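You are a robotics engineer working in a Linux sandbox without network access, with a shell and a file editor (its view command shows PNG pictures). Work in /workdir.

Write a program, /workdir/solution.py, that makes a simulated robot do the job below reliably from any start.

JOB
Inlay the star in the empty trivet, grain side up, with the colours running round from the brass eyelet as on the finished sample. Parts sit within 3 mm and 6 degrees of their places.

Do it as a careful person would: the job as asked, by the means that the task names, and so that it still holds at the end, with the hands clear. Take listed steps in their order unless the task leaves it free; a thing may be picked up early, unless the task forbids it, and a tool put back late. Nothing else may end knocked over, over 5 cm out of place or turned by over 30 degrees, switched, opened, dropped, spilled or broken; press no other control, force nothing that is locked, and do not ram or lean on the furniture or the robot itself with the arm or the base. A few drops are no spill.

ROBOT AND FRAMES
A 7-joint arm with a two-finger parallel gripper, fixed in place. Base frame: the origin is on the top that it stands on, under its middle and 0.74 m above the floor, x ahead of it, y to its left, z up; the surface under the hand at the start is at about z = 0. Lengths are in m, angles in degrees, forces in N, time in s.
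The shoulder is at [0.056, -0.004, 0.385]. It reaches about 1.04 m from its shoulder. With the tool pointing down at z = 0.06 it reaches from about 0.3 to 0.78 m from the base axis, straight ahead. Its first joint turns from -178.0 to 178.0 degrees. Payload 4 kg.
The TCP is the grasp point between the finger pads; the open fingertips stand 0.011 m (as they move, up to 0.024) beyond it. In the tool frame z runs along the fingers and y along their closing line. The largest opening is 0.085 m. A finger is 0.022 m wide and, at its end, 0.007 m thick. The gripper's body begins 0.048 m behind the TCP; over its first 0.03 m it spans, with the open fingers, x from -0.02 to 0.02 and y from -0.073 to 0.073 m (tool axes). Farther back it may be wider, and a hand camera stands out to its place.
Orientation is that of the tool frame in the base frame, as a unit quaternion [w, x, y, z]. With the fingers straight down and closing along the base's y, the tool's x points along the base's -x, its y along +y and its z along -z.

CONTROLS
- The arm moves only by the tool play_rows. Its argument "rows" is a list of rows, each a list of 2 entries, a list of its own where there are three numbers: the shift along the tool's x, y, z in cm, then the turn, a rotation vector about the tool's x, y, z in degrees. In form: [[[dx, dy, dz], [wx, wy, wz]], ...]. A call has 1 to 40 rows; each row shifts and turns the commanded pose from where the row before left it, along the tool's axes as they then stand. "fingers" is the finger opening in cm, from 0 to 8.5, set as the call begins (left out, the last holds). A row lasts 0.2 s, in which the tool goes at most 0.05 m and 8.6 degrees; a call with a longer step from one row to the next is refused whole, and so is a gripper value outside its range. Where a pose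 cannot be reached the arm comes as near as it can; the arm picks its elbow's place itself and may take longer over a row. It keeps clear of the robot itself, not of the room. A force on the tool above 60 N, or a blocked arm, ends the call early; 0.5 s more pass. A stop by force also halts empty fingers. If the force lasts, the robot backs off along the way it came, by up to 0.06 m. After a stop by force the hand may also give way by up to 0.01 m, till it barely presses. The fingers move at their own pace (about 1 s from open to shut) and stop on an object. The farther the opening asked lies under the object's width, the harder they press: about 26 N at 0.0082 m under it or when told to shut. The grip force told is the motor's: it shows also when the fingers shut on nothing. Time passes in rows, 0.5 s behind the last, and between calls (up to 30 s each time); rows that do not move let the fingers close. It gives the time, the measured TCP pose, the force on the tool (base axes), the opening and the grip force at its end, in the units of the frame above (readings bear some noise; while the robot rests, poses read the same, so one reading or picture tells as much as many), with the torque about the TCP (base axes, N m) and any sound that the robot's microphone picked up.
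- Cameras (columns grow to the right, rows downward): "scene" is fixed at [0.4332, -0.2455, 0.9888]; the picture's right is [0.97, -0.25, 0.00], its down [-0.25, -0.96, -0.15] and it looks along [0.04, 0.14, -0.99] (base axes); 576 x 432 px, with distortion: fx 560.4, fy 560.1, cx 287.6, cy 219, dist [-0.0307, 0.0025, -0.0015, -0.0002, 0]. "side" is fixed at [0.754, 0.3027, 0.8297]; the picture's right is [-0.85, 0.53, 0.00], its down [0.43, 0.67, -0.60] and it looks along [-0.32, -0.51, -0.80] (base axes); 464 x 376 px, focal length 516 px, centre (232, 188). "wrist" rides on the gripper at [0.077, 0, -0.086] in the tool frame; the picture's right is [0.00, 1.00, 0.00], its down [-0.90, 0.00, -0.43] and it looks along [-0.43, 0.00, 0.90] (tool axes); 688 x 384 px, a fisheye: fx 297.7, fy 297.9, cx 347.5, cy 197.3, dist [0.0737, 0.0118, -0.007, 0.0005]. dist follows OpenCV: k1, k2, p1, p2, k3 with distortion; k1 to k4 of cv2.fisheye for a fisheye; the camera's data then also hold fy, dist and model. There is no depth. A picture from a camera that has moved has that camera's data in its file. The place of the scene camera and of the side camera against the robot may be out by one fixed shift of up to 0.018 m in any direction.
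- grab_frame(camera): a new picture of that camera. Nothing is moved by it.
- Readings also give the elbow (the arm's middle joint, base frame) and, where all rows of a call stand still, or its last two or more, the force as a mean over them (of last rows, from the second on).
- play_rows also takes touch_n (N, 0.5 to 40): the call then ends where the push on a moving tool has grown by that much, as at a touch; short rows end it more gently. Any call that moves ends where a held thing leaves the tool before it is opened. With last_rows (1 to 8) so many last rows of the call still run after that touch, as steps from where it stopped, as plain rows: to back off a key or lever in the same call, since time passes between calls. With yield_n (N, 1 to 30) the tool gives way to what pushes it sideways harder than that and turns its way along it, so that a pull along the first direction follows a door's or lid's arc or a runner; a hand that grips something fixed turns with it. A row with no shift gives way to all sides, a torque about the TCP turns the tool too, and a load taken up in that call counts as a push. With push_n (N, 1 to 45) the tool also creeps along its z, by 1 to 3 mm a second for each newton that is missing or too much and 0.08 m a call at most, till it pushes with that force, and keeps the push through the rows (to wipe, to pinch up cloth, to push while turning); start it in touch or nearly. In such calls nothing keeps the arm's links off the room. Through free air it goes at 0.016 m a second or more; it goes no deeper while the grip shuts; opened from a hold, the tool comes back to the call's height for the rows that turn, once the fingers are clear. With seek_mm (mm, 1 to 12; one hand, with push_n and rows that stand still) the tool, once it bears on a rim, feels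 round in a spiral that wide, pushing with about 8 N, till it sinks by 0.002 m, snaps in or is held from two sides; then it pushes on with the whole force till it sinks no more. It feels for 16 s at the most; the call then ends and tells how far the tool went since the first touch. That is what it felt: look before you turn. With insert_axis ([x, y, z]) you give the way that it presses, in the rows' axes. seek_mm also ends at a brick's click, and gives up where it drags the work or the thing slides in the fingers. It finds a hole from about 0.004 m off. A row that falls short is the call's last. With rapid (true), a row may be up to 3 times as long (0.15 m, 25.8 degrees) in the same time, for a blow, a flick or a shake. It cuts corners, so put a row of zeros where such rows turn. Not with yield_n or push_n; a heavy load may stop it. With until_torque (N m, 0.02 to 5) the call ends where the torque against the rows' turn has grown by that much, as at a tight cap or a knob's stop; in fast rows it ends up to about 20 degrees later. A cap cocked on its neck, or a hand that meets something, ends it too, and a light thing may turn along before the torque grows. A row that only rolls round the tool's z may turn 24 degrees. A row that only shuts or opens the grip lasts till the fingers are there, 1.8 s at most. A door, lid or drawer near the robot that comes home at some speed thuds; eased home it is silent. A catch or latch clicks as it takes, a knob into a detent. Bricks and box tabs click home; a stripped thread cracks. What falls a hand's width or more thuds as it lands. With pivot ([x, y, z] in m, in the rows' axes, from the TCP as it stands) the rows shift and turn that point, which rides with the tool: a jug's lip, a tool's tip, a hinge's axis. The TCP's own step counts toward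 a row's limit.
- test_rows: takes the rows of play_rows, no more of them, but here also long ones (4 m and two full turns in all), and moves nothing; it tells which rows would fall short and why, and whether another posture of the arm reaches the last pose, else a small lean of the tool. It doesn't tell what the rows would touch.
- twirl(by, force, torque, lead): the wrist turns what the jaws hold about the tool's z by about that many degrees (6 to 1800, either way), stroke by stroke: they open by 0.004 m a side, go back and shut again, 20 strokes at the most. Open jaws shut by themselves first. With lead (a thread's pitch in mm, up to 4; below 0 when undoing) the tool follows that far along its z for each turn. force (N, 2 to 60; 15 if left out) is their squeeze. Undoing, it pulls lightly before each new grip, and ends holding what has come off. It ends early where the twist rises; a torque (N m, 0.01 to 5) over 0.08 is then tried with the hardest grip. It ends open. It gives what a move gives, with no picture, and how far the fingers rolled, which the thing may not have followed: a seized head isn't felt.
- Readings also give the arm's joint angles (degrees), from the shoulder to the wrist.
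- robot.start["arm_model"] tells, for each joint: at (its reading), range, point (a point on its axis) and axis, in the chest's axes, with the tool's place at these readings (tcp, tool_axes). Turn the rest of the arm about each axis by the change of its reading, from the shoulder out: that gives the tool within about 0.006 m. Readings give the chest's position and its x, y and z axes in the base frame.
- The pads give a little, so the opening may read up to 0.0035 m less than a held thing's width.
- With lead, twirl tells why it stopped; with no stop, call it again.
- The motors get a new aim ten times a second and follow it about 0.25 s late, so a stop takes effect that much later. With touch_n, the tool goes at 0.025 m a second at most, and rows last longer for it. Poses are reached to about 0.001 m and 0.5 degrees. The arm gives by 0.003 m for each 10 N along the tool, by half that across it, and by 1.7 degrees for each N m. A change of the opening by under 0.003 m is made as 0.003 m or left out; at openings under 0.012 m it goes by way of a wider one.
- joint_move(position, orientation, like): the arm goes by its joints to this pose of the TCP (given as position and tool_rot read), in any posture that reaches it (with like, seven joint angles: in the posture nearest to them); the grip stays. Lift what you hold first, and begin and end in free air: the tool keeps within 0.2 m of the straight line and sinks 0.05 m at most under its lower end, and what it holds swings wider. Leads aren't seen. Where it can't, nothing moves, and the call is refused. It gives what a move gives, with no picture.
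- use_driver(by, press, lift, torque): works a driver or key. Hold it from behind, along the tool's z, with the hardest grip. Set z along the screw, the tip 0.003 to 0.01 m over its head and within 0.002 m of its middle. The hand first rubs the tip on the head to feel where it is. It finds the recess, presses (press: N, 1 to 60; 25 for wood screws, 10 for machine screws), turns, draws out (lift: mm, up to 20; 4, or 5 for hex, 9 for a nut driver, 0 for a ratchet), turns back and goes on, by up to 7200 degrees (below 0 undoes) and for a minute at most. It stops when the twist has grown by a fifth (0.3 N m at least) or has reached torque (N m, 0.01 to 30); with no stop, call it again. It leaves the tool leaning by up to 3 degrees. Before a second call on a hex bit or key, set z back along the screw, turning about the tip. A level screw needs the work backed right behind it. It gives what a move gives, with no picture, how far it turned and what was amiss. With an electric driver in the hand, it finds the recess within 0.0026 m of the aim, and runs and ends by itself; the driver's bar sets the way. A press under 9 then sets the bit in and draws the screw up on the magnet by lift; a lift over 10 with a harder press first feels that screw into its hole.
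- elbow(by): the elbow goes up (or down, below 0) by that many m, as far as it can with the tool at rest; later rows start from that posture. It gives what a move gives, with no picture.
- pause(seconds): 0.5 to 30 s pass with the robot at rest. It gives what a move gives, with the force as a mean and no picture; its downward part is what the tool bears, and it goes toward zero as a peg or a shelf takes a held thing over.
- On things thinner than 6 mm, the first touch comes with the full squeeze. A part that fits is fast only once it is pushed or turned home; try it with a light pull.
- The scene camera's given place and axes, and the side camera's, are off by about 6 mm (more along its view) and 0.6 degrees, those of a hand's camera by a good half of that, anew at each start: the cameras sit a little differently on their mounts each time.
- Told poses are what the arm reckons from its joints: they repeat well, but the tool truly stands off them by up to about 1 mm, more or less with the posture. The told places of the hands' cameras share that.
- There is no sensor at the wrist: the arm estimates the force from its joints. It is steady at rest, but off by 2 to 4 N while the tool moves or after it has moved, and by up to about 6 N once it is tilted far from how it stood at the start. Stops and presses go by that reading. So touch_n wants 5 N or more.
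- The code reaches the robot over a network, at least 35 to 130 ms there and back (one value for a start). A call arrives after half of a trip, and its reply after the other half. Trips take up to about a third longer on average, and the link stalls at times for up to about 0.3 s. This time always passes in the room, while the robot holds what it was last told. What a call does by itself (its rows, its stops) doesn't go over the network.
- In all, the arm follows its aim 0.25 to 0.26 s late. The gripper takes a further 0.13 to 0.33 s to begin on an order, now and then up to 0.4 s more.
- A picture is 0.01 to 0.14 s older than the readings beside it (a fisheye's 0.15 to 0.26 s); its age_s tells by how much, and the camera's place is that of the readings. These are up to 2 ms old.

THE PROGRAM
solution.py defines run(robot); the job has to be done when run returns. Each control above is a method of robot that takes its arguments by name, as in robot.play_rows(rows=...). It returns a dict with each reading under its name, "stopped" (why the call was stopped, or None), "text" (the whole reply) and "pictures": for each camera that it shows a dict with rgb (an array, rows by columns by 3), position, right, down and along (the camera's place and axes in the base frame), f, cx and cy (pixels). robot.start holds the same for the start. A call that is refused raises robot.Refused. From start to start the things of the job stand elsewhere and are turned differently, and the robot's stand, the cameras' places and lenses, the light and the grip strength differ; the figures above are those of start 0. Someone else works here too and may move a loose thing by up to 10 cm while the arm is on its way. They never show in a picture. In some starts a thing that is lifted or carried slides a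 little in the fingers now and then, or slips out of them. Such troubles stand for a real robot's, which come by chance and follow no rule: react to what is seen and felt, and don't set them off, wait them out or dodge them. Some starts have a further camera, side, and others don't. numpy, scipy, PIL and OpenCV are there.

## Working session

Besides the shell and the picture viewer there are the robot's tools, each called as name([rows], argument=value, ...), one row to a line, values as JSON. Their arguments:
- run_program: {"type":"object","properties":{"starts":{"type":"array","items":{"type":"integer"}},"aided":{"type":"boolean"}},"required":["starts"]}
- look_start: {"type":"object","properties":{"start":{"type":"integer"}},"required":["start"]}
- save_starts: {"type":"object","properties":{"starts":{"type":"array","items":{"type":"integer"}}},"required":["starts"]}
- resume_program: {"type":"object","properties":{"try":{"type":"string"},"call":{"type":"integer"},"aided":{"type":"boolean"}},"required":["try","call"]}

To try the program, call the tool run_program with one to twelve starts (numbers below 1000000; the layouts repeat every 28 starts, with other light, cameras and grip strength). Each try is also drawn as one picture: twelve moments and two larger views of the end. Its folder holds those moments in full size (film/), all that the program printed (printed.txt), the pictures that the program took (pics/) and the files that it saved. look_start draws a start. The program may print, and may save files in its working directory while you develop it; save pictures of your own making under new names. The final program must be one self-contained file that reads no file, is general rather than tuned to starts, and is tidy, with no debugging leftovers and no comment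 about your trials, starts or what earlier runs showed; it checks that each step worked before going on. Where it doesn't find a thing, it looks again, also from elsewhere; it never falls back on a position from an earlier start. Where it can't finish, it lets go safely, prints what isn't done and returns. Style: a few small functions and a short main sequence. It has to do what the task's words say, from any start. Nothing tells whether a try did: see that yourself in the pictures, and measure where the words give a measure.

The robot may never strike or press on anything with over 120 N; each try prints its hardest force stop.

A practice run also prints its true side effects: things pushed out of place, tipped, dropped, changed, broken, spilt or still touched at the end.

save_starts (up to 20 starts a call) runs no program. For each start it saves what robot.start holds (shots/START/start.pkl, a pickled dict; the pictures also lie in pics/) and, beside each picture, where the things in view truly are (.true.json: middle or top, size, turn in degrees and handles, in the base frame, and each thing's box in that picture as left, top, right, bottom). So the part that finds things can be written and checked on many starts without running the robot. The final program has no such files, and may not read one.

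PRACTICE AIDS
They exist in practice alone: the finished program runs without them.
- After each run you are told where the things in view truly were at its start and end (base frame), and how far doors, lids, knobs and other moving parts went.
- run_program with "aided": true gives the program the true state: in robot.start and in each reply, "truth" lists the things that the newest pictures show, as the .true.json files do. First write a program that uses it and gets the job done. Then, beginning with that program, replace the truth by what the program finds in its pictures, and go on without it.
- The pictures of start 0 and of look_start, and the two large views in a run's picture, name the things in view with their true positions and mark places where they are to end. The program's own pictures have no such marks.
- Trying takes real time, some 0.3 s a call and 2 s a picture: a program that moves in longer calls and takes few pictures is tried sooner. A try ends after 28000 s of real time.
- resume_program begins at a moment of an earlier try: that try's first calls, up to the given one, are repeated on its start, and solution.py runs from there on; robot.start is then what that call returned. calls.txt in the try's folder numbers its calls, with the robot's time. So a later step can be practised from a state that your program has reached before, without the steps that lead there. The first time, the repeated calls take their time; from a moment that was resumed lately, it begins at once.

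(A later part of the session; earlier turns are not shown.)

```bash
cd /workdir && sed -n 1,540p solution.py
```

```text
"""Inlays the eight leather diamonds in the empty trivet, in the colour order of the sample."""
from collections import Counter, namedtuple
from contextlib import suppress
from itertools import chain

import cv2
import numpy as np
from scipy.ndimage import gaussian_filter1d, map_coordinates
from scipy.optimize import least_squares
from scipy.spatial.transform import Rotation

# Lengths are in m and angles in degrees. A pose is [x, y, z, turn, tilt about x, tilt about y]
# of the middle of a thing's top face.
THICKNESS = 0.006       # of a diamond, and the depth of the recess
WIDTH = 0.033           # of a diamond, between parallel sides
POINT_WIDTH = 0.034     # of a point of the recess
TRIVET_RADIUS = 0.112
EYELET_RADIUS = 0.079   # from the trivet's middle to the eyelet
TRIVET_TOP = 0.018
REST_HALF = np.array([0.11, 0.05, 0])   # half the size of the rest with two rails
GROOVE_FLOOR = 0.005    # between those rails
SIN, COS = np.sin(np.pi / 8), np.cos(np.pi / 8)
SLOT_RADIUS = POINT_WIDTH / 2 / SIN     # from the trivet's middle to a diamond's
ROOMIEST_RADIUS = SLOT_RADIUS - 0.0008  # as far from the walls as from neighbours seated against theirs

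DYES = ('red', 'green', 'blue')
COLOURS = (*DYES, 'cream')
HUES = {'red': (0.86, -0.07), 'green': (-0.43, 0.24), 'blue': (-0.25, -0.45), 'cream': (0.02, 0.10),
        'leather': (0.31, 0.41), 'wood': (0.15, 0.22), 'grey': (-0.03, -0.03)}  # log R/G, log G/B
CONTRASTS = {'red': (1, -1, 0), 'green': (-1, 1, 0), 'blue': (-1, 0, 1), 'cream': (0, 0.5, 0.5),
             'leather': (1, 0, -1)}  # RGB weights under which a thing outshines what borders on it

Piece = namedtuple('Piece', 'colour pose score')
Grip = namedtuple('Grip', 'colour skew offset')     # skew: the hand's yaw against the diamond's long axis


class Trouble(Exception):
    """A step did not work."""


# ---------------------------------------------------------------- geometry

def heading(angle):
    """Level unit vectors at these angles."""
    a = np.radians(angle)
    return np.stack([np.cos(a), np.sin(a), np.zeros_like(a)], -1)


def wrap(angle, period=360):
    return (angle + period / 2) % period - period / 2


def flat_pose(position, turn):
    return np.r_[position, turn, 0.0, 0.0]


def axes_of(pose):
    return Rotation.from_euler('ZXY', pose[3:], degrees=True).as_matrix()


def placed(pose, points):
    return pose[:3] + points @ axes_of(pose).T


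def levelled(pose, turn=0):
    return flat_pose(pose[:3], pose[3] + turn)


def apart(a, b):
    return np.linalg.norm(a[:2] - b[:2])


def slot_pose(trivet, slot, radius=SLOT_RADIUS):
    """Where a diamond lies in the star; slots count anticlockwise from the eyelet."""
    angle = 22.5 + 45 * slot
    return flat_pose(placed(trivet, radius * heading(angle)), trivet[3] + angle)


# Outlines run with their own leather on the left.
DIAMOND = heading(90.0 * np.arange(4)) * WIDTH / 2 / np.array([[SIN], [COS]] * 2)
STAR = heading(-22.5 * np.arange(16)) * POINT_WIDTH / np.array([[np.sqrt(0.5)], [SIN]] * 8)
OCTAGON = heading(22.5 + 45.0 * np.arange(8)) * TRIVET_RADIUS


def along_sides(outline, count=7):
    """Points on each side of an outline, with the side's direction and its normal off the leather."""
    sides = np.roll(outline, -1, 0) - outline
    points = outline[:, None] + sides[:, None] * np.linspace(0.16, 0.84, count)[:, None]
    tangents = np.repeat(sides / np.linalg.norm(sides, axis=1, keepdims=True), count, 0)
    return points.reshape(-1, 3), tangents, np.cross(tangents, [0, 0, 1])


STAR_SIDES = along_sides(STAR)
LATTICE = np.stack(np.meshgrid(*[np.linspace(-1, 1, 15)] * 2), -1).reshape(-1, 2)
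FACE = LATTICE @ [DIAMOND[0] + DIAMOND[1], DIAMOND[0] - DIAMOND[1]] / 2     # points all over a diamond


# ---------------------------------------------------------------- pictures

def tone(rgb):
    """Log R/G, log G/B and log G."""
    r, g, b = np.moveaxis(np.log(np.maximum(rgb, 0).astype(np.float32) + 8), -1, 0)
    return np.stack([r - g, g - b, g], -1)


def hue_name(tones):
    """The nearest hue's name; glare may leave a dyed leather half as deep, and cream a bright grey."""
    hues = np.r_[list(HUES.values()), 0.5 * np.array([HUES[colour] for colour in DYES])]
    names = np.array([*HUES, *DYES])[np.linalg.norm(tones[..., None, :2] - hues, axis=-1).argmin(-1)]
    return np.where((names == 'grey') & (tones[..., 2] > 0.15), 'cream', names)


class View:
    """A picture with its camera; mount corrects the camera's place, grey its colour cast."""

    def __init__(self, picture, mount=np.zeros(6), grey=None):
        self.picture = picture
        self.rgb = picture['rgb']
        told = np.array([picture['right'], picture['down'], picture['along']])
        self.position = picture['position'] + mount[:3] @ told
        self.axes = Rotation.from_rotvec(mount[3:], degrees=True).as_matrix().T @ told
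        self.grey = np.median(tone(self.rgb[self.rgb.max(-1) > 50]), 0) if grey is None else grey

    def pixels(self, points):
        camera = self.picture
        x, y, z = np.moveaxis((points - self.position) @ self.axes.T, -1, 0)
        k = camera.get('dist', np.zeros(5))
        if camera.get('model') == 'fisheye':
            radius = np.hypot(x, y) + 1e-12
            angle = np.arctan2(radius, z)
            scale = angle * np.polyval([*k[::-1], 1], np.minimum(angle, 1.5) ** 2) / radius
            x, y = x * scale, y * scale
        else:
            x, y = x / np.maximum(z, 1e-3), y / np.maximum(z, 1e-3)
            r2 = np.minimum(x * x + y * y, 1)
            scale = np.polyval([k[4], k[1], k[0], 1], r2)
            x, y = (x * scale + 2 * k[2] * x * y + k[3] * (r2 + 2 * x * x),
                    y * scale + 2 * k[3] * x * y + k[2] * (r2 + 2 * y * y))
        return np.stack([camera['f'] * x + camera['cx'], camera.get('fy', camera['f']) * y + camera['cy']], -1)

    def colours(self, points):
        """RGB at these points; black outside the picture."""
        u, v = np.moveaxis(self.pixels(points), -1, 0)
        return np.stack([map_coordinates(self.rgb[..., c], [v, u], np.float32, order=1) for c in range(3)], -1)

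    def balanced(self, rgb):
        """Tones without the colour cast; what burns out to white counts as cream."""
        tones = tone(rgb) - self.grey
        tones[(rgb[..., 1] > 245) & (rgb[..., 2] > 220), :2] = HUES['cream']
        return tones

    def tones(self, points):
        return self.balanced(self.colours(points))


# ---------------------------------------------------------------- finding things

CELL = 0.002


def grid(centre, half):
    """A level square of points round a centre, rows along y."""
    steps = np.arange(-round(half / CELL), round(half / CELL) + 1) * CELL
    x, y = np.meshgrid(steps, steps)
    return centre[:3] + np.stack([x, y, np.zeros_like(x)], -1)


def drawn(outline, turn, half):
    """The outline, turned and filled, on a grid."""
    middle = round(half / CELL)
    image = np.zeros((2 * middle + 1,) * 2, np.uint8)
    corners = placed(flat_pose([0, 0, 0], turn), outline)[:, :2] / CELL + middle
    cv2.fillPoly(image, [np.int32(np.round(corners * 16))], 1, shift=4)
    return image.astype(np.float32)


def peaks(scores, least, size):
    """Indices of the scores on a grid that are the highest in a square of this size round them."""
    square = np.ones((round(size / CELL) | 1,) * 2, np.uint8)
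    return np.argwhere((scores > least) & (scores == cv2.dilate(scores, square)))


def find_edges(view, samples, pose, hue, reach):
    """The first clear edge across each sample point, from the leather out: its pixel, its normal, and if it is seen."""
    points, tangents, normals = samples
    across = np.linspace(-1.6 * reach, 1.6 * reach, 49)
    strips = (points[:, None, None] + normals[:, None, None] * across[:, None, None]
              + tangents[:, None, None] * np.linspace(-0.002, 0.002, 7)[:, None])
    profiles = view.colours(placed(pose, strips)).mean(2)
    signal = profiles @ CONTRASTS[hue]
    fall = -gaussian_filter1d(signal, 2.5, order=1, mode='nearest')
    steep = fall[:, 8:-8] >= 0.4 * fall[:, 8:-8].max(1, keepdims=True)
    peak = (steep & (fall[:, 8:-8] >= fall[:, 9:-7])).argmax(1) + 8
    rows = np.arange(len(peak))
    before, top, after = (fall[rows, peak + i] for i in (-1, 0, 1))
    shift = np.clip((after - before) / np.maximum(4 * top - 2 * (before + after), 1e-6), -1, 1)
    found = points + normals * np.interp(peak + shift, np.arange(49), across)[:, None]
    seen = ((hue_name(view.balanced(profiles[:, :7].mean(1))) == hue) & (profiles.max(2).min(1) > 5)
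            & (signal[rows, peak - 8] - signal[rows, peak + 8] > 10) & (top >= np.maximum(before, after)))
    pixels = view.pixels(placed(pose, found))
    ahead = view.pixels(placed(pose, found + 0.001 * tangents)) - pixels
    return pixels, ahead[:, ::-1] * [1, -1] / (np.linalg.norm(ahead, axis=1, keepdims=True) + 1e-9), seen


def misfit(view, samples, pose, edges):
    """Distances in pixels between an outline and the edges found for it."""
    pixels, normals, seen = edges
    return ((view.pixels(placed(pose, samples[0])) - pixels) * normals).sum(1) * seen


def fit(view, samples, pose, hue, leeway, reaches):
    """Fits an outline to a picture; leeway is how far each part of the pose is expected to be off.

    Gives the pose and which sample points agree with it."""
    leeway, change = np.array(leeway), np.zeros(6)
    for reach in reaches:
        edges = find_edges(view, samples, pose + leeway * change, hue, reach)
        change = least_squares(
            lambda c: np.r_[misfit(view, samples, pose + leeway * c, edges), 0.2 * c],
            change, loss='soft_l1' if reach > 0.003 else 'cauchy', f_scale=0.4).x
    pose = pose + leeway * change
    return pose, edges[2] & (np.abs(misfit(view, samples, pose, edges)) < 0.8)


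def find_stars(view, centre, half):
    """Rough poses, up to an eighth of a turn, of the trivets in a square round the centre."""
    points = grid(np.r_[centre[:2], TRIVET_TOP], half)
    names = hue_name(cv2.blur(view.tones(points), (3, 3)))
    leather, filling = np.float32(names == 'leather'), np.float32(np.isin(names, ('wood', *COLOURS)))
    turns, scores = range(0, 45, 5), []
    for turn in turns:
        star, rim = drawn(STAR, turn, 0.13), drawn(OCTAGON, turn, 0.13)
        frame = (rim - star) / (rim - star).sum() - star / star.sum() - 0.5 * (1 - rim) / (1 - rim).sum()
        scores.append(np.minimum(cv2.filter2D(leather, -1, frame, borderType=cv2.BORDER_CONSTANT),
                                 1.5 * cv2.filter2D(filling, -1, star / star.sum())))
    best, turn = np.max(scores, 0), np.argmax(scores, 0)
    return [flat_pose(points[i, j], turns[turn[i, j]]) for i, j in peaks(best, 0.4, 0.2)]


def fit_star(view, pose, reaches=(0.004, 0.002)):
    """The star's exact pose, or None unless sides of several directions agree with it."""
    pose, agree = fit(view, STAR_SIDES, pose, 'leather', [0.005, 0.005, 0.005, 3, 0, 0], reaches)
    directions = np.round(np.degrees(np.arctan2(*STAR_SIDES[1].T[:2])) / 45).astype(int) % 4
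    return pose if (np.bincount(directions, agree) >= 6).sum() >= 3 else None


def turned_to_eyelet(view, pose):
    """The star's pose with its x axis pointing at the eyelet, or None where no eyelet shows."""
    ring = heading(22.5 * np.arange(16))
    places = EYELET_RADIUS * heading(45.0 * np.arange(8))[:, None]
    hole = view.tones(placed(pose, places + 0.002 * ring))[..., 2].mean(1)
    around = view.tones(placed(pose, places + 0.012 * ring))
    darkness = (np.median(around[..., 2], 1) - hole) * ((hue_name(around) == 'leather').mean(1) > 0.7)
    second, first = np.sort(darkness)[-2:]
    if first < 0.2 or first < 2 * second:
        return None
    return pose + [0, 0, 0, 45 * darkness.argmax(), 0, 0]


def sight_stars(view, centre, half):
    """Exact poses of the trivets whose star and eyelet show clearly."""
    poses = (fit_star(view, pose, (0.006, 0.004, 0.002)) for pose in find_stars(view, centre, half))
    poses = (turned_to_eyelet(view, pose) for pose in poses if pose is not None)
    return [pose for pose in poses if pose is not None]


def colour_at(view, pose):
    """The name of the hue that fills a diamond's outline from end to end, or None where it is mixed."""
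    names = hue_name(view.tones(placed(pose, 0.75 * FACE)))
    name, count = Counter(names).most_common(1)[0]
    ends = names[np.abs(FACE[:, 0]) > 0.028]
    return str(name) if count > 0.65 * len(names) and (ends == name).mean() > 0.55 else None


def woody(view, points):
    """Which points show wood or undyed leather."""
    return np.isin(hue_name(view.tones(points)), ('wood', 'leather'))


def read_star(view, pose):
    return tuple(colour_at(view, slot_pose(pose, slot)) for slot in range(8))


def side_kernels(turn):
    """For each side of a diamond, a filter that compares a band inside it with a band outside."""
    x = grid(np.zeros(3), 0.05) @ axes_of(flat_pose([0, 0, 0], turn))
    for point, tangent, normal in zip(*(a[1::3] for a in along_sides(DIAMOND, 3))):
        out = (x - point) @ normal
        band = (np.abs((x - point) @ tangent - 0.4 * out * np.sign(point @ tangent)) < 0.016) * (np.abs(out) < 0.007)
        inside, outside = band * (out < -0.001), band * (out > 0.001)
        yield np.float32(inside / inside.sum() - outside / outside.sum())


def find_diamonds(view, centre, half):
    """All diamonds that show in a square round the centre, the clearest first."""
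    points = grid(centre, half)
    tones = view.tones(points)
    likeness = -np.linalg.norm(tones[..., None, :2] - np.float32([HUES[c] for c in COLOURS]), axis=-1)
    likeness[..., 3] = np.maximum(likeness[..., 3], -0.2) + 0.7 * np.maximum(tones[..., 2], -0.2)
    turns = range(0, 180, 6)
    scores = np.array([np.min([cv2.filter2D(likeness, -1, k) for k in side_kernels(turn)], 0) for turn in turns])
    best = scores.max(0)
    pieces = [Piece(COLOURS[c], flat_pose(points[i, j], turns[scores[:, i, j, c].argmax()]), best[i, j, c])
              for i, j, c in peaks(best, 0.12, 0.03)]
    return sorted((p for p in pieces if colour_at(view, p.pose) == p.colour), key=lambda p: -p.score)


def fit_diamond(view, colour, pose, leeway, reaches=(0.005, 0.003, 0.002), outline=DIAMOND, wall=0.002):
    """The pose of a diamond's top, or None; a side that faces the camera shows this much of its wall.

    A wide search may catch on a shadow's edge, so a narrow one is tried too."""
    points, tangents, normals = along_sides(outline, 9)
    to_camera = (view.position - placed(pose, points)) @ axes_of(pose)
    points[:, 2] -= wall * ((to_camera * normals).sum(1) > 0.1 * to_camera[:, 2])
    fits = [fit(view, (points, tangents, normals), pose, colour, leeway, r) for r in (reaches, (0.0025, 0.002))]
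    pose, agree = max(fits, key=lambda result: result[1].sum())
    return pose if (agree.reshape(4, -1).sum(1) >= 3).sum() >= 3 else None


# ---------------------------------------------------------------- the arm

CLEAR_Z = 0.33          # fingertips above everything on the table
SURVEY_Z = 0.25
INSPECT_Z = 0.10
CARRY_Z = 0.032
NEAREST = 0.28          # the hand works no nearer to the robot's base
GRIP_DEPTH = 0.0042     # how far the fingertips reach down a diamond's sides
WIDE, OPEN, GRIP, SHUT = 8.5, 4.0, 2.5, 0   # finger openings in cm
SHUT_EXTRA = 0.0007     # shut fingers reach this much farther than those on a diamond
PAD_HALF = 0.011
FINGERS_HALF = np.array([PAD_HALF, 0.027, 0])  # half the size of the open fingers' footprint
SKEWS = (-22.5, 22.5)   # the hand's yaw against a diamond's long axis, for its two pairs of sides
LEVEL, NO_SHIFT = np.zeros(2), np.zeros(3)
STILL = [[0, 0, 0], [0, 0, 0]]


def tool_axes(yaw, lean):
    """Fingers down with the camera behind them as seen along yaw; lean swings them to the camera's side."""
    return Rotation.from_euler('ZY', [yaw, 180 + lean], degrees=True).as_matrix()


def tilted(tilt):
    return Rotation.from_rotvec([*tilt, 0], degrees=True).as_matrix()


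class Arm:
    """Moves the fingertips: x and y of their middle, z of their lowest corner.

    The hand has a yaw, a lean to reach far, and a tilt about x and y to suit a sloping diamond."""

    def __init__(self, robot):
        self.robot, self.reading = robot, robot.start
        self.finger = 0.0234    # from the TCP to the fingertips, opened to a diamond's width
        self.mount, self.grey = np.zeros(6), None
        self.tilt, self.gripped_at = LEVEL, None
        model = robot.start['arm_model']
        joints = np.array(model['point']) + robot.start['chest position']
        self.shoulder = np.r_[joints[0, :2], joints[1, 2]]
        self.span = np.linalg.norm(joints[[3, 5]] - joints[[1, 3]], axis=1).sum() - 0.02
        self.hand = np.linalg.norm(np.subtract(model['tcp'], model['point'][5])) + self.finger
        self.take_measured_pose()

    def bearing(self, point):
        return np.degrees(np.arctan2(point[1] - self.shoulder[1], point[0] - self.shoulder[0]))

    def within_range(self, yaw, point):
        """That yaw, in the full turn that the last joint covers at this point."""
        return self.bearing(point) + (yaw - self.bearing(point)) % 360

    def lean_to_reach(self, point, yaw):
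        """The least lean with which the fingertips reach the point, or None."""
        for lean in range(21):
            if np.linalg.norm(point[:3] - self.hand * tool_axes(yaw, lean)[:, 2] - self.shoulder) < self.span:
                return lean
        return None

    def take_measured_pose(self):
        w, x, y, z = self.reading['tool_rot']
        self.tcp, self.axes = np.array(self.reading['position']), Rotation.from_quat([x, y, z, w]).as_matrix()
        rough = self.bearing(self.tcp) + 180 + self.reading['joint angles'][6]
        axes = tilted(self.tilt).T @ self.axes
        self.yaw = rough + wrap(np.degrees(np.arctan2(-axes[0, 1], axes[1, 1])) - rough)
        self.lean = np.degrees(np.arcsin(axes[2, 0]))
        self.tilt = Rotation.from_matrix(self.axes @ tool_axes(self.yaw, self.lean).T).as_rotvec(degrees=True)[:2]

    @property
    def tip(self):
        return self.tcp + self.finger * self.axes[:, 2] - [0, 0, PAD_HALF * abs(np.sin(np.radians(self.lean)))]

    def over(self, pose, height):
        """Where the fingertips are when their pads stand this high over a diamond's middle."""
        return pose[:3] + tilted(self.tilt) @ ([0, 0, height] - 0.0003 * self.lean * heading(self.yaw))

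    def rows_to(self, tip, yaw=None, lean=None, tilt=None, step=0.03):
        """Rows for a straight line to there, which becomes the commanded pose."""
        start = self.tip, self.yaw, self.lean, self.tilt
        end = np.hstack([old if new is None else new for old, new in zip(start, (tip[:3], yaw, lean, tilt))])
        way = np.abs(end - np.hstack(start))
        count = int(max(np.linalg.norm(way[:3]) / step, np.hypot(way[3], way[4:].sum()) / 8)) + 1
        rows = []
        for state in np.linspace(np.hstack(start), end, count + 1)[1:]:
            tcp, axes = self.tcp, self.axes
            self.yaw, self.lean, self.tilt = state[3], state[4], state[5:]
            self.axes = tilted(self.tilt) @ tool_axes(self.yaw, self.lean)
            self.tcp = tcp + state[:3] - self.tip
            rows.append([((self.tcp - tcp) @ axes * 100).tolist(),
                         Rotation.from_matrix(axes.T @ self.axes).as_rotvec(degrees=True).tolist()])
        return rows

    def play(self, rows, **options):
        for first in range(0, len(rows), 40):
            try:
                self.reading = self.robot.play_rows(rows=rows[first:first + 40], **options)
                stopped = self.reading['stopped']
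            except self.robot.Refused as refusal:
                stopped = f'a move was refused: {refusal}'
            if stopped:
                self.reading = self.robot.pause(seconds=0.5)
                self.take_measured_pose()
                raise Trouble(stopped)

    def settle(self, rows, **options):
        """Plays rows that end in free air and waits for the hand to stand still."""
        self.play(rows + [STILL] * 4, **options)
        self.tcp = np.array(self.reading['position'])

    def move(self, tip, yaw=None, lean=None, tilt=None, step=0.03, **options):
        self.settle(self.rows_to(tip, yaw, lean, tilt, step), **options)

    def travel(self, tip, yaw=None, lean=0, **options):
        """Goes there level with the higher of the two places."""
        level = max(self.tip[2], tip[2])
        self.settle(self.rows_to([*self.tip[:2], level], step=0.02) + [STILL]
                    + self.rows_to([*tip[:2], level], yaw, lean, LEVEL) + self.rows_to(tip), **options)

    def rise(self, z):
        if self.tip[2] < z:
            self.play(self.rows_to([*self.tip[:2], z], step=0.015))

    def sink(self, tip):
        """Goes slowly down to there; tells how far above it something held the hand up."""
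        self.play(self.rows_to(tip, step=0.002) + [STILL] * 4)
        return self.reading['position'][2] - self.tcp[2]

    def touch(self, lowest):
        """Goes down until the hand bears on something; tells whether it did."""
        try:
            self.play(self.rows_to([*self.tip[:2], lowest], step=0.0012), touch_n=6)
        except Trouble:
            return True
        return False

    def press_on(self, spot, yaw=None, tilt=LEVEL):
        """Sets the shut fingers lightly on what lies at this spot and gives its height."""
        self.rise(spot[2] + 0.01)
        self.move(spot[:3] + [0, 0, 0.01], yaw, tilt=tilt, step=0.015, fingers=SHUT)
        if not self.touch(spot[2] - 0.012):
            raise Trouble('nothing was felt under the fingertips')
        held_up = self.sink(self.tip - [0, 0, 0.0022])
        return self.tip[2] + held_up - SHUT_EXTRA

    def fingers(self, opening):
        if opening == GRIP:
            self.gripped_at = self.tip, self.yaw, self.lean
        self.play([STILL] * 2, fingers=opening)
        if opening != GRIP:
            self.gripped_at = None

    def holding(self):
        return self.gripped_at is not None and self.reading['finger_gap'] > WIDTH - 0.004

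    def look(self):
        return View(self.robot.grab_frame(camera='wrist')['pictures']['wrist'], self.mount, self.grey)


# ---------------------------------------------------------------- looking round

class Bench:
    """What is known about the work."""

    def __init__(self, first_views):
        self.first_views = first_views
        self.trivet = self.sample = self.order = self.woodwork = None
        self.loose, self.inlaid, self.tries = [], set(), Counter()
        self.slot = 0           # the one being filled
        self.misses = 0         # failed grips in a row
        self.put_off = {}       # by colour, the poses of diamonds that wait until the others are out of the way

    def missing(self):
        return [slot for slot in range(8) if slot not in self.inlaid]

    def next_slot(self):
        """The slot to fill next, first one whose diamond has gone astray; None if none is left to try."""
        slots = [slot for slot in self.missing() if self.tries[slot] < 20]
        return min(slots, key=lambda s: (self.order[s] in self.put_off, not self.tries[s], self.tries[s]), default=None)

    def is_put_off(self, piece):
        return piece.colour in self.put_off and apart(piece.pose, self.put_off[piece.colour]) < 0.03

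    def is_inlaid(self, piece):
        places = [slot_pose(self.trivet, slot) for slot in self.inlaid if self.order[slot] == piece.colour]
        return any(apart(piece.pose, p) < 0.025 and abs(wrap(piece.pose[3] - p[3], 180)) < 15 for p in places)

    def raised(self, points):
        """Which points lie over the trivet's rim or over an inlaid diamond."""
        x, y, _ = np.moveaxis((points - self.trivet[:3]) @ axes_of(self.trivet), -1, 0)
        slot, angle = np.divmod(np.degrees(np.arctan2(y, x)) % 360, 45)
        radius, angle = np.hypot(x, y), np.radians(np.minimum(angle, 45 - angle))
        bare = (radius * np.sin(np.pi / 4 - angle) < POINT_WIDTH) & np.isin(slot, self.missing())
        return (radius * np.cos(angle) < TRIVET_RADIUS * COS) & ~bare


def views_from_above(arm, place, height, count):
    """Wrist pictures from over a place, with the hand turned through half a turn."""
    yaws = arm.bearing(place) + np.linspace(90, 270, count)
    views = []
    for yaw in yaws[::1 if arm.yaw < yaws.mean() else -1]:
        arm.travel([*place[:2], height], yaw, fingers=WIDE)
        views.append(arm.look())
    return views


def look_round(arm, centre):
    """Yields all cameras' pictures with the hand over the centre and then, if asked for more, elsewhere."""
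    stations = [(0.48 * heading(bearing), CLEAR_Z) for bearing in (-35, 0, 35)]
    for place, height in stations if centre is None else [(centre, SURVEY_Z)] + stations:
        yield views_from_above(arm, place, height, 2) + [
            View(arm.robot.grab_frame(camera=name)['pictures'][name])
            for name in arm.robot.start['pictures'] if name != 'wrist']


def empty_trivet(views):
    """The rough pose of the trivet whose star is bare, or None."""
    for view in views:
        for pose in find_stars(view, 0.45 * heading(0), 0.65):
            if not set(read_star(view, pose)) & set(DYES) and fit_star(view, pose, (0.006, 0.004)) is not None:
                return pose
    return None
```

```bash
cd /workdir && sed -n 540,1060p solution.py
```

```text
def first_found(results, what):
    for result in results:
        if result is not None:
            return result
    raise Trouble(f'{what} was not found')


def calibrate(arm, rough):
    """Finds the wrist camera's true place on the hand from views of the trivet; gives the trivet's pose."""
    arm.mount, arm.grey = np.zeros(6), None
    views = views_from_above(arm, rough, SURVEY_Z, 2)
    arm.grey = views[0].grey
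    views += views_from_above(arm, rough, 0.07, 3)
    sightings = [(view, pose) for view in views for pose in sight_stars(view, rough, 0.16) if apart(pose, rough) < 0.06]
    if len(sightings) < 4:
        raise Trouble('the trivet and its eyelet were not seen clearly')
    trivet = flat_pose([*sightings[-1][1][:2], TRIVET_TOP], sightings[-1][1][3])
    edges = [find_edges(view, STAR_SIDES, pose, 'leather', 0.002) for view, pose in sightings]
    mount_leeway, pose_leeway = np.repeat([0.004, 0.3], 3), np.array([0.02, 0.02, 0, 3, 0, 0])

    def misfits(change):
        return [misfit(View(view.picture, mount_leeway * change[:6], arm.grey), STAR_SIDES,
                       trivet + pose_leeway * change[6:], found) for (view, _), found in zip(sightings, edges)]

    change = least_squares(lambda c: np.concatenate([3 * c] + misfits(c)), np.zeros(12), loss='soft_l1').x
    if max(np.percentile(np.abs(gaps), 70) for gaps in misfits(change)) > 2:
        raise Trouble('the views of the trivet disagree')
    arm.mount = mount_leeway * change[:6]
    return trivet + pose_leeway * change[6:]


def measure_fingers(arm, trivet):
    """Touches the trivet's rim to learn how far the fingertips reach."""
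    spot = placed(trivet, 0.075 * heading(180))
    arm.travel([*spot[:2], CARRY_Z], arm.within_range(trivet[3] + 180, spot))
    height = arm.press_on(spot)
    arm.move([*spot[:2], height + 0.006])
    rim = fit_star(arm.look(), trivet)
    if rim is None or abs(height - rim[2]) > 0.004:
        raise Trouble('the trivet was not felt where it was seen')
    arm.finger += height - rim[2]


def read_sample(views, bench, readings):
    """The sample's colours from its eyelet round, once two pictures agree on them; else None."""
    for view in views:
        for pose in sight_stars(view, bench.trivet, 0.55):
            order = read_star(view, pose)
            if apart(pose, bench.trivet) > TRIVET_RADIUS and set(order) <= set(COLOURS):
                bench.sample = pose
                readings[order] += 1
                if readings[order] == 2:
                    return order
    return None


def set_up(arm, bench):
    """Finds the trivet, calibrates the hand on it and reads the sample."""
    arm.rise(CLEAR_Z)
    at_hand, bench.first_views = bench.first_views, []
    rough = first_found(map(empty_trivet, chain([at_hand], look_round(arm, None))), 'the empty trivet')
    bench.trivet = calibrate(arm, rough)
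    measure_fingers(arm, bench.trivet)
    readings = Counter()
    bench.order = first_found((read_sample(views, bench, readings) for views in look_round(arm, bench.trivet)),
                              "the sample's colour order")


def moved_trivet(views, bench):
    """The pose of the star nearest to where the trivet was, or None."""
    poses = [pose for view in views for pose in sight_stars(view, bench.trivet, 0.3)
             if apart(pose, bench.trivet) < 0.13 and apart(pose, bench.sample) > 0.05]
    return flat_pose([*poses[0][:2], TRIVET_TOP], poses[0][3]) if poses else None


def note_loose(views, bench):
    """Adds what these pictures show of diamonds that belong to neither star, summing their scores."""
    for view in views:
        samples = [bench.sample] + [pose for pose in find_stars(view, bench.sample, 0.25)
                                    if apart(pose, bench.trivet) > TRIVET_RADIUS]
        for seen in find_diamonds(view, bench.trivet[:3], 0.45):
            if (bench.is_inlaid(seen) or np.linalg.norm(seen.pose[:2]) < NEAREST
                    or any(apart(seen.pose, pose) < 0.09 for pose in samples)):
                continue
            for i, known in enumerate(bench.loose):
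                if known.colour == seen.colour and apart(known.pose, seen.pose) < 0.03:
                    bench.loose[i] = known._replace(score=known.score + seen.score)
                    break
            else:
                bench.loose.append(seen)


def loose_diamond(views, bench, colour):
    """The loose diamond of this colour that lies nearest to the trivet, a put-off one last; or None."""
    note_loose(views, bench)
    count = sum(bench.order[slot] == colour for slot in bench.missing())
    pieces = sorted((p for p in bench.loose if p.colour == colour and p.score > 0.3), key=lambda p: -p.score)
    return min(pieces[:count], key=lambda p: (bench.is_put_off(p), apart(p.pose, bench.trivet)), default=None)


def map_woodwork(views, centre):
    """A function that tells which points of the table lie under the rests, the board or a trivet."""
    points = grid(np.r_[centre[:2], 0.003], 0.45)
    taken = np.float32(np.any([woody(view, points) for view in views], 0))
    return lambda p: map_coordinates(taken, np.moveaxis((p - points[0, 0]) / CELL, -1, 0)[1::-1], order=1, cval=1) > 0.5


def view_of_star(arm, bench):
    """A picture from just over the trivet and the trivet's pose in it; a moved trivet is looked for."""
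    for _ in range(2):
        arm.travel([*(bench.trivet[:3] + 0.025 * heading(arm.yaw))[:2], INSPECT_Z], fingers=WIDE)
        view = arm.look()
        trivet = fit_star(view, bench.trivet)
        if trivet is not None:
            bench.trivet = flat_pose([*trivet[:2], TRIVET_TOP], trivet[3])
            return view, trivet
        sightings = (moved_trivet(views, bench) for views in look_round(arm, bench.trivet))
        bench.trivet = first_found(sightings, 'the trivet')
    raise Trouble('the star was not seen clearly')


def laid_pose(view, place, colour):
    """The pose of the diamond of this colour that lies about in that place of the star, or None."""
    if colour_at(view, place) != colour:
        return None
    pose = fit_diamond(view, colour, place, [0.003, 0.003, 0, 3, 0, 0], (0.006, 0.003, 0.002), wall=0)
    return pose


def seat(arm, bench, slot, pose, place):
    """Slides a diamond into its point under the fingertips, in a small circle if it stands proud.

    It counts as inlaid if it lay flush with the rim."""
    proud = arm.press_on(pose) - place[2]
    if -0.0015 < proud < THICKNESS + 0.002:
        rows = []
        for turn in [0] if proud < 0.0015 else range(180, 541, 45):
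            rows += arm.rows_to([*(place[:3] + 0.003 * heading(place[3] + turn))[:2], arm.tip[2]], step=0.0015)
        arm.play(rows + [STILL])
    arm.rise(CARRY_Z)
    if abs(proud) < 0.0015:
        bench.inlaid.add(slot)


def inspect(arm, bench):
    """Checks the star by sight and seats the diamonds that lie only about in their places.

    A stray diamond may hide inlaid ones, so while there is one these count as gone only where the floor shows."""
    for last in (False, False, False, True):
        view, trivet = view_of_star(arm, bench)
        unseated, stray = [], any(bench.tries[slot] for slot in bench.missing())
        for slot in range(8):
            place = slot_pose(trivet, slot)
            pose = laid_pose(view, place, bench.order[slot])
            if pose is None and stray and woody(view, placed(place, 0.85 * FACE)).mean() < 0.1:
                continue
            if pose is None or apart(pose, place) > 0.0022 or abs(pose[3] - place[3]) > 4:
                bench.inlaid.discard(slot)
            if pose is not None and slot not in bench.inlaid:
                unseated.append((slot, pose, place))
        if last or not unseated:
            return
        seat(arm, bench, *unseated[0])


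# ---------------------------------------------------------------- a diamond that has slipped

BEARINGS, LENGTHS = 2.0 * np.arange(180), 0.003 * np.arange(75)
CORNERS = np.array([[1, 1, 0], [-1, 1, 0], [-1, -1, 0], [1, -1, 0]])
SHIFTS = heading(BEARINGS)[:, None] * LENGTHS[:, None]      # all the ways to slide a diamond


def tilt_of(pose):
    """The tilt about x and y of a diamond that clearly slopes; level for any other."""
    tilt = np.degrees(np.cross([0, 0, 1], axes_of(pose)[:, 2])[:2])
    return tilt if np.linalg.norm(tilt) > 7 else LEVEL


def on_rim(bench, pose):
    """Whether a diamond lies on the rim or on inlaid diamonds, wholly or in part."""
    face = placed(pose, FACE)
    return (bench.raised(face) & (face[:, 2] > TRIVET_TOP + 0.0035)).any()


def in_recess(bench, pose):
    return apart(pose, bench.trivet) < 0.07 and not on_rim(bench, pose)


def on_ground(bench, pose):
    """Whether a diamond lies flat in the recess or on the table."""
    return in_recess(bench, pose) or pose[2] < THICKNESS + 0.0015


def obstacles(bench, pose):
    """A function that tells which points are taken by something higher than the ground under this diamond."""
    if in_recess(bench, pose):
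        return bench.raised
    across = heading(pose[3] + 90 + np.array(SKEWS)).T
    return lambda points: bench.woodwork(points) & (np.abs((points - pose[:3]) @ across).max(-1) > WIDTH / 2 + 0.002)


def cramped(taken, pose, skew, shifts, margin):
    """Whether the open fingers, with a margin, meet an obstacle after each shift of a diamond."""
    footprint = placed(levelled(pose, skew), LATTICE @ np.diag(FINGERS_HALF + margin)[:2])
    return taken(footprint + shifts[..., None, :]).any(-1)


def support(bench, pose, shifts):
    """How far within its footing on the rim a diamond's middle lies after each shift."""
    face = placed(levelled(pose), FACE)
    reach = (face - pose[:3]) @ heading(22.5 * np.arange(16)).T
    return np.where(bench.raised(face + shifts[..., None, :])[..., None], reach, -0.05).max(-2).min(-1)


def lies_ready(bench, pose, skew):
    """False where a diamond teeters on the rim, leans on the woodwork or leaves the fingers no room."""
    if on_rim(bench, pose):
        return support(bench, pose, NO_SHIFT) > 0.003
    if tilt_of(pose).any() and not on_ground(bench, pose):
        return pose[2] > 0.017
    if in_recess(bench, pose) or pose[2] < 0.0123:
        return not cramped(obstacles(bench, pose), pose, skew, NO_SHIFT, 0.001)
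    return True


def way_onto_rim(bench, pose, wish):
    """A spot where the rim bears a diamond, and a short shift that lays it wholly on the rim."""
    shifts = heading(10.0 * np.arange(36))[:, None] * np.arange(0, 0.06, 0.002)[:, None]
    face = placed(pose, FACE)
    footing = face[bench.raised(face)]
    spot = footing[np.linalg.norm(footing - footing.mean(0), axis=1).argmin()]
    cost = 20 * np.maximum(0.012 - support(bench, pose, shifts), 0) + np.linalg.norm(shifts - wish, axis=-1)
    cost[np.cumsum(~bench.raised(spot + shifts), 1) > 0] = np.inf
    return spot, shifts.reshape(-1, 3)[cost.argmin()]


def want_of_room(bench, pose, wish):
    """For each of the SHIFTS, how cramped the fingers then are and how far it leads from the wish and the trivet."""
    taken = obstacles(bench, pose)
    crowding = np.min([sum(weight * cramped(taken, pose, skew, SHIFTS, margin)
                           for margin, weight in ((0.002, 1), (0.005, 0.15), (0.008, 0.08), (0.012, 0.04)))
                       for skew in SKEWS], 0)
    astray = np.maximum(np.linalg.norm(pose[:3] + SHIFTS - bench.trivet[:3], axis=-1) - 0.23, 0)
    return crowding + 20 * astray + np.linalg.norm(SHIFTS - wish, axis=-1)


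def way_to_room(bench, pose, wish):
    """A shift along the ground, clear of obstacles, after which the fingers have room."""
    overlap = obstacles(bench, pose)(placed(pose, 0.97 * FACE) + SHIFTS[..., None, :]).mean(-1)
    cost = want_of_room(bench, pose, wish) + 5 * overlap + 0.09 * overlap.cumsum(1)
    cost[np.cumsum(overlap > overlap[0, 0] + 0.08, 1) > 0] = np.inf
    return SHIFTS.reshape(-1, 3)[cost.argmin()]


def lane_to_room(bench, pose, wish):
    """A spot behind a diamond and a push from there towards room, clear of obstacles and squarely on its rear end."""
    ahead, aside = heading(BEARINGS)[:, None], heading(BEARINGS + 90)[:, None]
    offsets = np.linspace(-0.024, 0.024, 17)[:, None, None]
    lanes = pose[:3] + offsets[..., None] * aside
    run_up = np.linspace(-0.045, -0.003, 15)
    track = lanes + ahead * (np.r_[run_up, LENGTHS] - 0.03)[:, None]

    def blocked(half_width):
        met = np.any([bench.woodwork(track + side * half_width * aside) for side in (-1, 0, 1)], 0)
        return met.cumsum(-1)[..., len(run_up):] > 0

    cos, sin, _ = heading(wrap(pose[3] - BEARINGS, 180)).T[..., None]
    glancing = np.maximum(np.abs(offsets + DIAMOND[0, 0] * sin * cos ** 2) - 0.003, 0)
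    cost = want_of_room(bench, pose, wish) + 80 * glancing + 0.4 * blocked(0.012)
    cost[blocked(0.008) | (LENGTHS < 0.044)] = np.inf
    if np.isinf(cost.min()):
        raise Trouble('there is no way to push the diamond clear')
    offset, bearing, length = np.unravel_index(cost.argmin(), cost.shape)
    return lanes[offset, bearing, 0] - 0.06 * ahead[bearing, 0], (LENGTHS[length] + 0.021) * ahead[bearing, 0]


def find_groove(bench, pose):
    """The pose of the two-railed rest in whose groove a diamond lies, or None."""
    points = grid(bench.trivet, 0.44)
    wood = np.float32(bench.woodwork(points) & (np.linalg.norm(points - bench.trivet[:3], axis=-1) > 0.13))
    turns, scores = range(0, 180, 2), []
    for turn in turns:
        rest, margin = (drawn(CORNERS * (REST_HALF + extra), turn, 0.14) for extra in (0, 0.014))
        scores.append(cv2.filter2D(wood, -1, rest / rest.sum() - (margin - rest) / (margin - rest).sum()))
    turn, i, j = np.unravel_index(np.argmax(scores), np.shape(scores))
    rest = flat_pose(points[i, j], turns[turn])
    along, across, _ = np.abs((pose[:3] - rest[:3]) @ axes_of(rest))
    return rest if np.max(scores) > 0.45 and along < REST_HALF[0] + 0.02 and across < 0.028 else None


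def lane_out_of_groove(bench, pose, rest):
    """A spot behind a diamond and a push from there along the groove, out at the end with more room."""
    lanes = []
    for end in (rest, levelled(rest, 180)):
        along, across, _ = (pose[:3] - end[:3]) @ axes_of(end)
        start, stop = (placed(end, np.array([x, np.clip(across, -0.011, 0.011), 0]))
                       for x in (along - 0.06, REST_HALF[0] + 0.003))
        beyond = grid(stop + 0.045 * heading(end[3]), 0.025)
        lanes.append((0.15 * bench.woodwork(beyond).mean() - along, start, stop - start))
    return min(lanes, key=lambda lane: lane[0])[1:]


def drag(arm, spot, shift):
    """Slides a diamond under the fingertips."""
    arm.press_on(spot)
    arm.play(arm.rows_to(arm.tip + shift, step=0.003) + [STILL], push_n=6)
    arm.take_measured_pose()


def push(arm, spot, shift, floor=0.0):
    """Runs the shut fingers just over a floor, narrow side first."""
    middle, direction = arm.bearing(spot) + 180, np.degrees(np.arctan2(shift[1], shift[0]))
    arm.travel([*spot[:2], CARRY_Z], middle + wrap(direction - middle, 180), fingers=SHUT)
    if arm.touch(floor + 0.003):
        raise Trouble('something lies behind the diamond')
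    arm.play(arm.rows_to(arm.tip + shift, step=0.003) + [STILL], touch_n=12)


def slide(arm, bench, pose):
    """Brings a diamond to where it can be gripped; the more often it was missed, the farther.

    One that lies by the rests is put off at first, since sliding it could knock others off their rails."""
    colour, wish = bench.order[bench.slot], 0.002 * bench.misses * heading(135.0 * bench.misses)
    if on_rim(bench, pose):
        drag(arm, *way_onto_rim(bench, pose, wish))
    elif not in_recess(bench, pose) and colour not in bench.put_off:
        bench.put_off[colour] = pose
    elif on_ground(bench, pose):
        drag(arm, pose[:3], way_to_room(bench, pose, wish))
    elif (rest := find_groove(bench, pose)) is None:
        push(arm, *lane_to_room(bench, pose, wish))
    else:
        push(arm, *lane_out_of_groove(bench, pose, rest), GROOVE_FLOOR)


# ---------------------------------------------------------------- handling the diamonds

def choose_grip(arm, bench, pose):
    """The hand's yaw, lean and skew on a diamond: in reach, off the wrist's stops, the camera facing the work.

    After a miss the other pair of sides is taken."""
    place, options = slot_pose(bench.trivet, bench.slot), []
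    for skew in SKEWS:
        laying = arm.within_range(place[3] + skew, place)
        for half_turn in (0, 180):
            yaw = arm.within_range(pose[3] + skew + half_turn, pose)
            lean = arm.lean_to_reach(pose[:3] + [0, 0, 0.05], yaw)
            if lean is not None:
                at_stops = sum(max(0, 40 - abs(wrap(y - arm.bearing(p)))) for y, p in ((yaw, pose), (laying, place)))
                outward = max(0, heading(yaw)[:2] @ (place[:2] - pose[:2]))
                cost = 10 * lean + at_stops + 400 * outward + abs(yaw - laying) / 10
                options.append((cost + 300 * (not lies_ready(bench, pose, skew)), yaw, lean, skew))
    if not options:
        raise Trouble('a diamond lies out of reach')
    best = min(options)
    return min(options, key=lambda option: option[0] + 100 * (bench.misses % 2 and option[3] == best[3]))[1:]


def sight_diamond(view, bench, piece):
    """The pose of the diamond that was expected there."""
    for near in find_diamonds(view, piece.pose[:3], 0.1):
        if near.colour == piece.colour and apart(near.pose, piece.pose) < 0.06 and not bench.is_inlaid(near):
            pose = fit_diamond(view, piece.colour, near.pose, [0.004, 0.004, 0.004, 4, 3, 3])
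            if pose is not None:
                return pose
    raise Trouble(f'the {piece.colour} diamond is not where it was seen')


def approach(arm, bench, piece):
    """Brings the open fingers just over a diamond; gives its pose, by sight and touch, and the hand's skew."""
    pose = piece.pose
    for _ in range(2):
        yaw, lean, skew = choose_grip(arm, bench, pose)
        above = pose[:3] + [0, 0, 0.055]
        arm.travel([*(slot_pose(bench.trivet, bench.slot)[:2] + above[:2]) / 2, above[2]], yaw, lean, fingers=OPEN)
        arm.move(above)
        pose = sight_diamond(arm.look(), bench, piece._replace(pose=pose))
        turn = wrap(pose[3] + skew - yaw, 180)
        if abs(turn) < 20 and (lies_ready(bench, pose, skew) or not lies_ready(bench, pose, -skew)):
            break
    pose[2] = arm.press_on(pose, yaw + turn, LEVEL if on_rim(bench, pose) else tilt_of(pose))
    arm.rise(pose[2] + 0.006)
    arm.move(arm.over(pose, 0.006), fingers=OPEN)
    close = fit_diamond(arm.look(), piece.colour, pose, [0.003, 0.003, 0, 3, 3, 3])
    return pose if close is None else close, skew


def close_on(arm, pose):
    """Takes a diamond by the upper part of two parallel sides; tells whether the fingers hold it."""
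    held_up = arm.sink(arm.over(pose, -GRIP_DEPTH - 0.0001 * arm.lean))
    if held_up < 0.0015:
        arm.fingers(GRIP)
    if not arm.holding():
        arm.fingers(OPEN)
        arm.rise(CARRY_Z)
    return arm.holding()


def pick(arm, bench, piece):
    """Grips a diamond; one that lies badly, or that both pairs of sides fail on, is slid to a better place instead."""
    pose, skew = approach(arm, bench, piece)
    ready = lies_ready(bench, pose, skew) or bench.misses % 10 > 7
    if ready and close_on(arm, pose):
        bench.misses = 0
        return Grip(piece.colour, skew, (pose[:3] - arm.reading['position']) @ arm.axes * [1, 0, 1])
    bench.misses += 1 if ready else 2 - bench.misses % 2
    if bench.misses % 2 == 0:
        slide(arm, bench, pose)
    raise Trouble(f'the {piece.colour} diamond could not be gripped where it lay')


def held_pose(arm, view, grip):
    """The pose of the diamond in the fingers, turned with the hand; the grip squashes it a little."""
    narrower = arm.reading['finger_gap'] / (WIDTH + 0.0005)
    outline = DIAMOND @ axes_of(flat_pose([0, 0, 0], grip.skew)) * [narrower ** -0.5, narrower, 1]
    expected = flat_pose(arm.tcp + arm.axes @ grip.offset, arm.yaw)
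    pose = fit_diamond(view, grip.colour, expected, [0.004, 0.001, 0, 2, 0, 6], (0.007, 0.004, 0.002), outline)
    if pose is None or not arm.holding():
        raise Trouble('the diamond slipped in the fingers')
    return pose


def carry(arm, place, grip):
    """Takes the held diamond low over its place and turns it there."""
    arm.rise(max(CARRY_Z, arm.tip[2] + 0.015))
    swing = arm.bearing(place) - arm.bearing(arm.tip)
    arm.settle(arm.rows_to([*place[:2], arm.tip[2]], arm.yaw + swing, tilt=LEVEL)
               + arm.rows_to(arm.tip, arm.within_range(place[3] + grip.skew, place)))


def line_up(arm, trivet, slot, grip):
    """Brings the held diamond by sight to just over its place; gives the star's pose and the shift still wanted."""
    for slack in (1, 1, 1, 1.5, 2, 3):
        view = arm.look()
        held, star = held_pose(arm, view, grip), fit_star(view, trivet)
        if star is None:
            raise Trouble('the trivet is not where it was seen')
        error = slot_pose(star, slot, ROOMIEST_RADIUS) + [0, 0, THICKNESS + 0.003, grip.skew, 0, 0] - held
        turn, pitch = wrap(error[3]), error[5] * (abs(error[5]) > 3.5 * slack)
        if max(np.linalg.norm(error[:2]) / 0.0007, abs(error[2]) / 0.002, abs(turn) / 0.7) < slack and not pitch:
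            return star, error[:2]
        arm.move(arm.tip + error[:3], arm.yaw + turn, arm.lean + pitch, step=0.01)
        if arm.reading['ft_force'][2] > 10:
            raise Trouble("something lies in the diamond's way")
    raise Trouble('the diamond could not be lined up with its place')


def insert(arm, trivet, slot, grip):
    """Lowers the held diamond into the recess and lets it go; gives its place."""
    star, shift = line_up(arm, trivet, slot, grip)
    held_up = arm.sink([*arm.tip[:2] + shift, star[2] + 0.0004])
    if held_up > 0.0035:
        raise Trouble("something lies in the diamond's place")
    arm.fingers(OPEN)
    return slot_pose(star, slot)


def next_diamond(arm, bench):
    """A loose diamond for the slot being filled; it is looked for anew unless this is the first try."""
    colour = bench.order[bench.slot]
    piece = None if bench.tries[bench.slot] else loose_diamond([], bench, colour)
    if piece is None:
        surveys = look_round(arm, bench.trivet)
        first = next(surveys)
        bench.loose, bench.woodwork = [], map_woodwork(first[:2], bench.trivet)
        piece = first_found((loose_diamond(views, bench, colour) for views in chain([first], surveys)),
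                            f'a loose {colour} diamond')
    bench.loose = [other for other in bench.loose if other is not piece]
    return piece


def inlay(arm, bench):
    """Fetches a diamond of the right colour and lays it in the slot being filled."""
    try:
        piece = next_diamond(arm, bench)
        grip = pick(arm, bench, piece)
        carry(arm, slot_pose(bench.trivet, bench.slot), grip)
        place = insert(arm, bench.trivet, bench.slot, grip)
        seat(arm, bench, bench.slot, place, place)
    finally:
        bench.tries[bench.slot] += 1


def let_go(arm):
    """Lays a diamond that is still held back where it was taken, and lifts the empty hand."""
    if arm.holding():
        tip, yaw, lean = arm.gripped_at
        with suppress(Trouble):
            arm.travel([*tip[:2], max(CARRY_Z, tip[2] + 0.015)], yaw, lean)
            arm.touch(tip[2] - 0.001)
    with suppress(Trouble):
        if arm.gripped_at is not None:
            arm.fingers(OPEN)
        arm.rise(INSPECT_Z)


def run(robot):
    arm, bench = Arm(robot), Bench([View(picture) for picture in robot.start['pictures'].values()])
    for _ in range(80):
        try:
            if bench.order is None:
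                set_up(arm, bench)
            inspect(arm, bench)
            bench.slot = bench.next_slot()
            if bench.slot is None:
                break
            inlay(arm, bench)
        except Trouble as trouble:
            print('Trouble:', trouble)
            let_go(arm)
    with suppress(Trouble):
        arm.rise(SURVEY_Z)
    if bench.missing():
        print('Not done: no diamond is inlaid in these places, counted from the eyelet:', bench.missing())
    else:
        print('The star is inlaid.')
```

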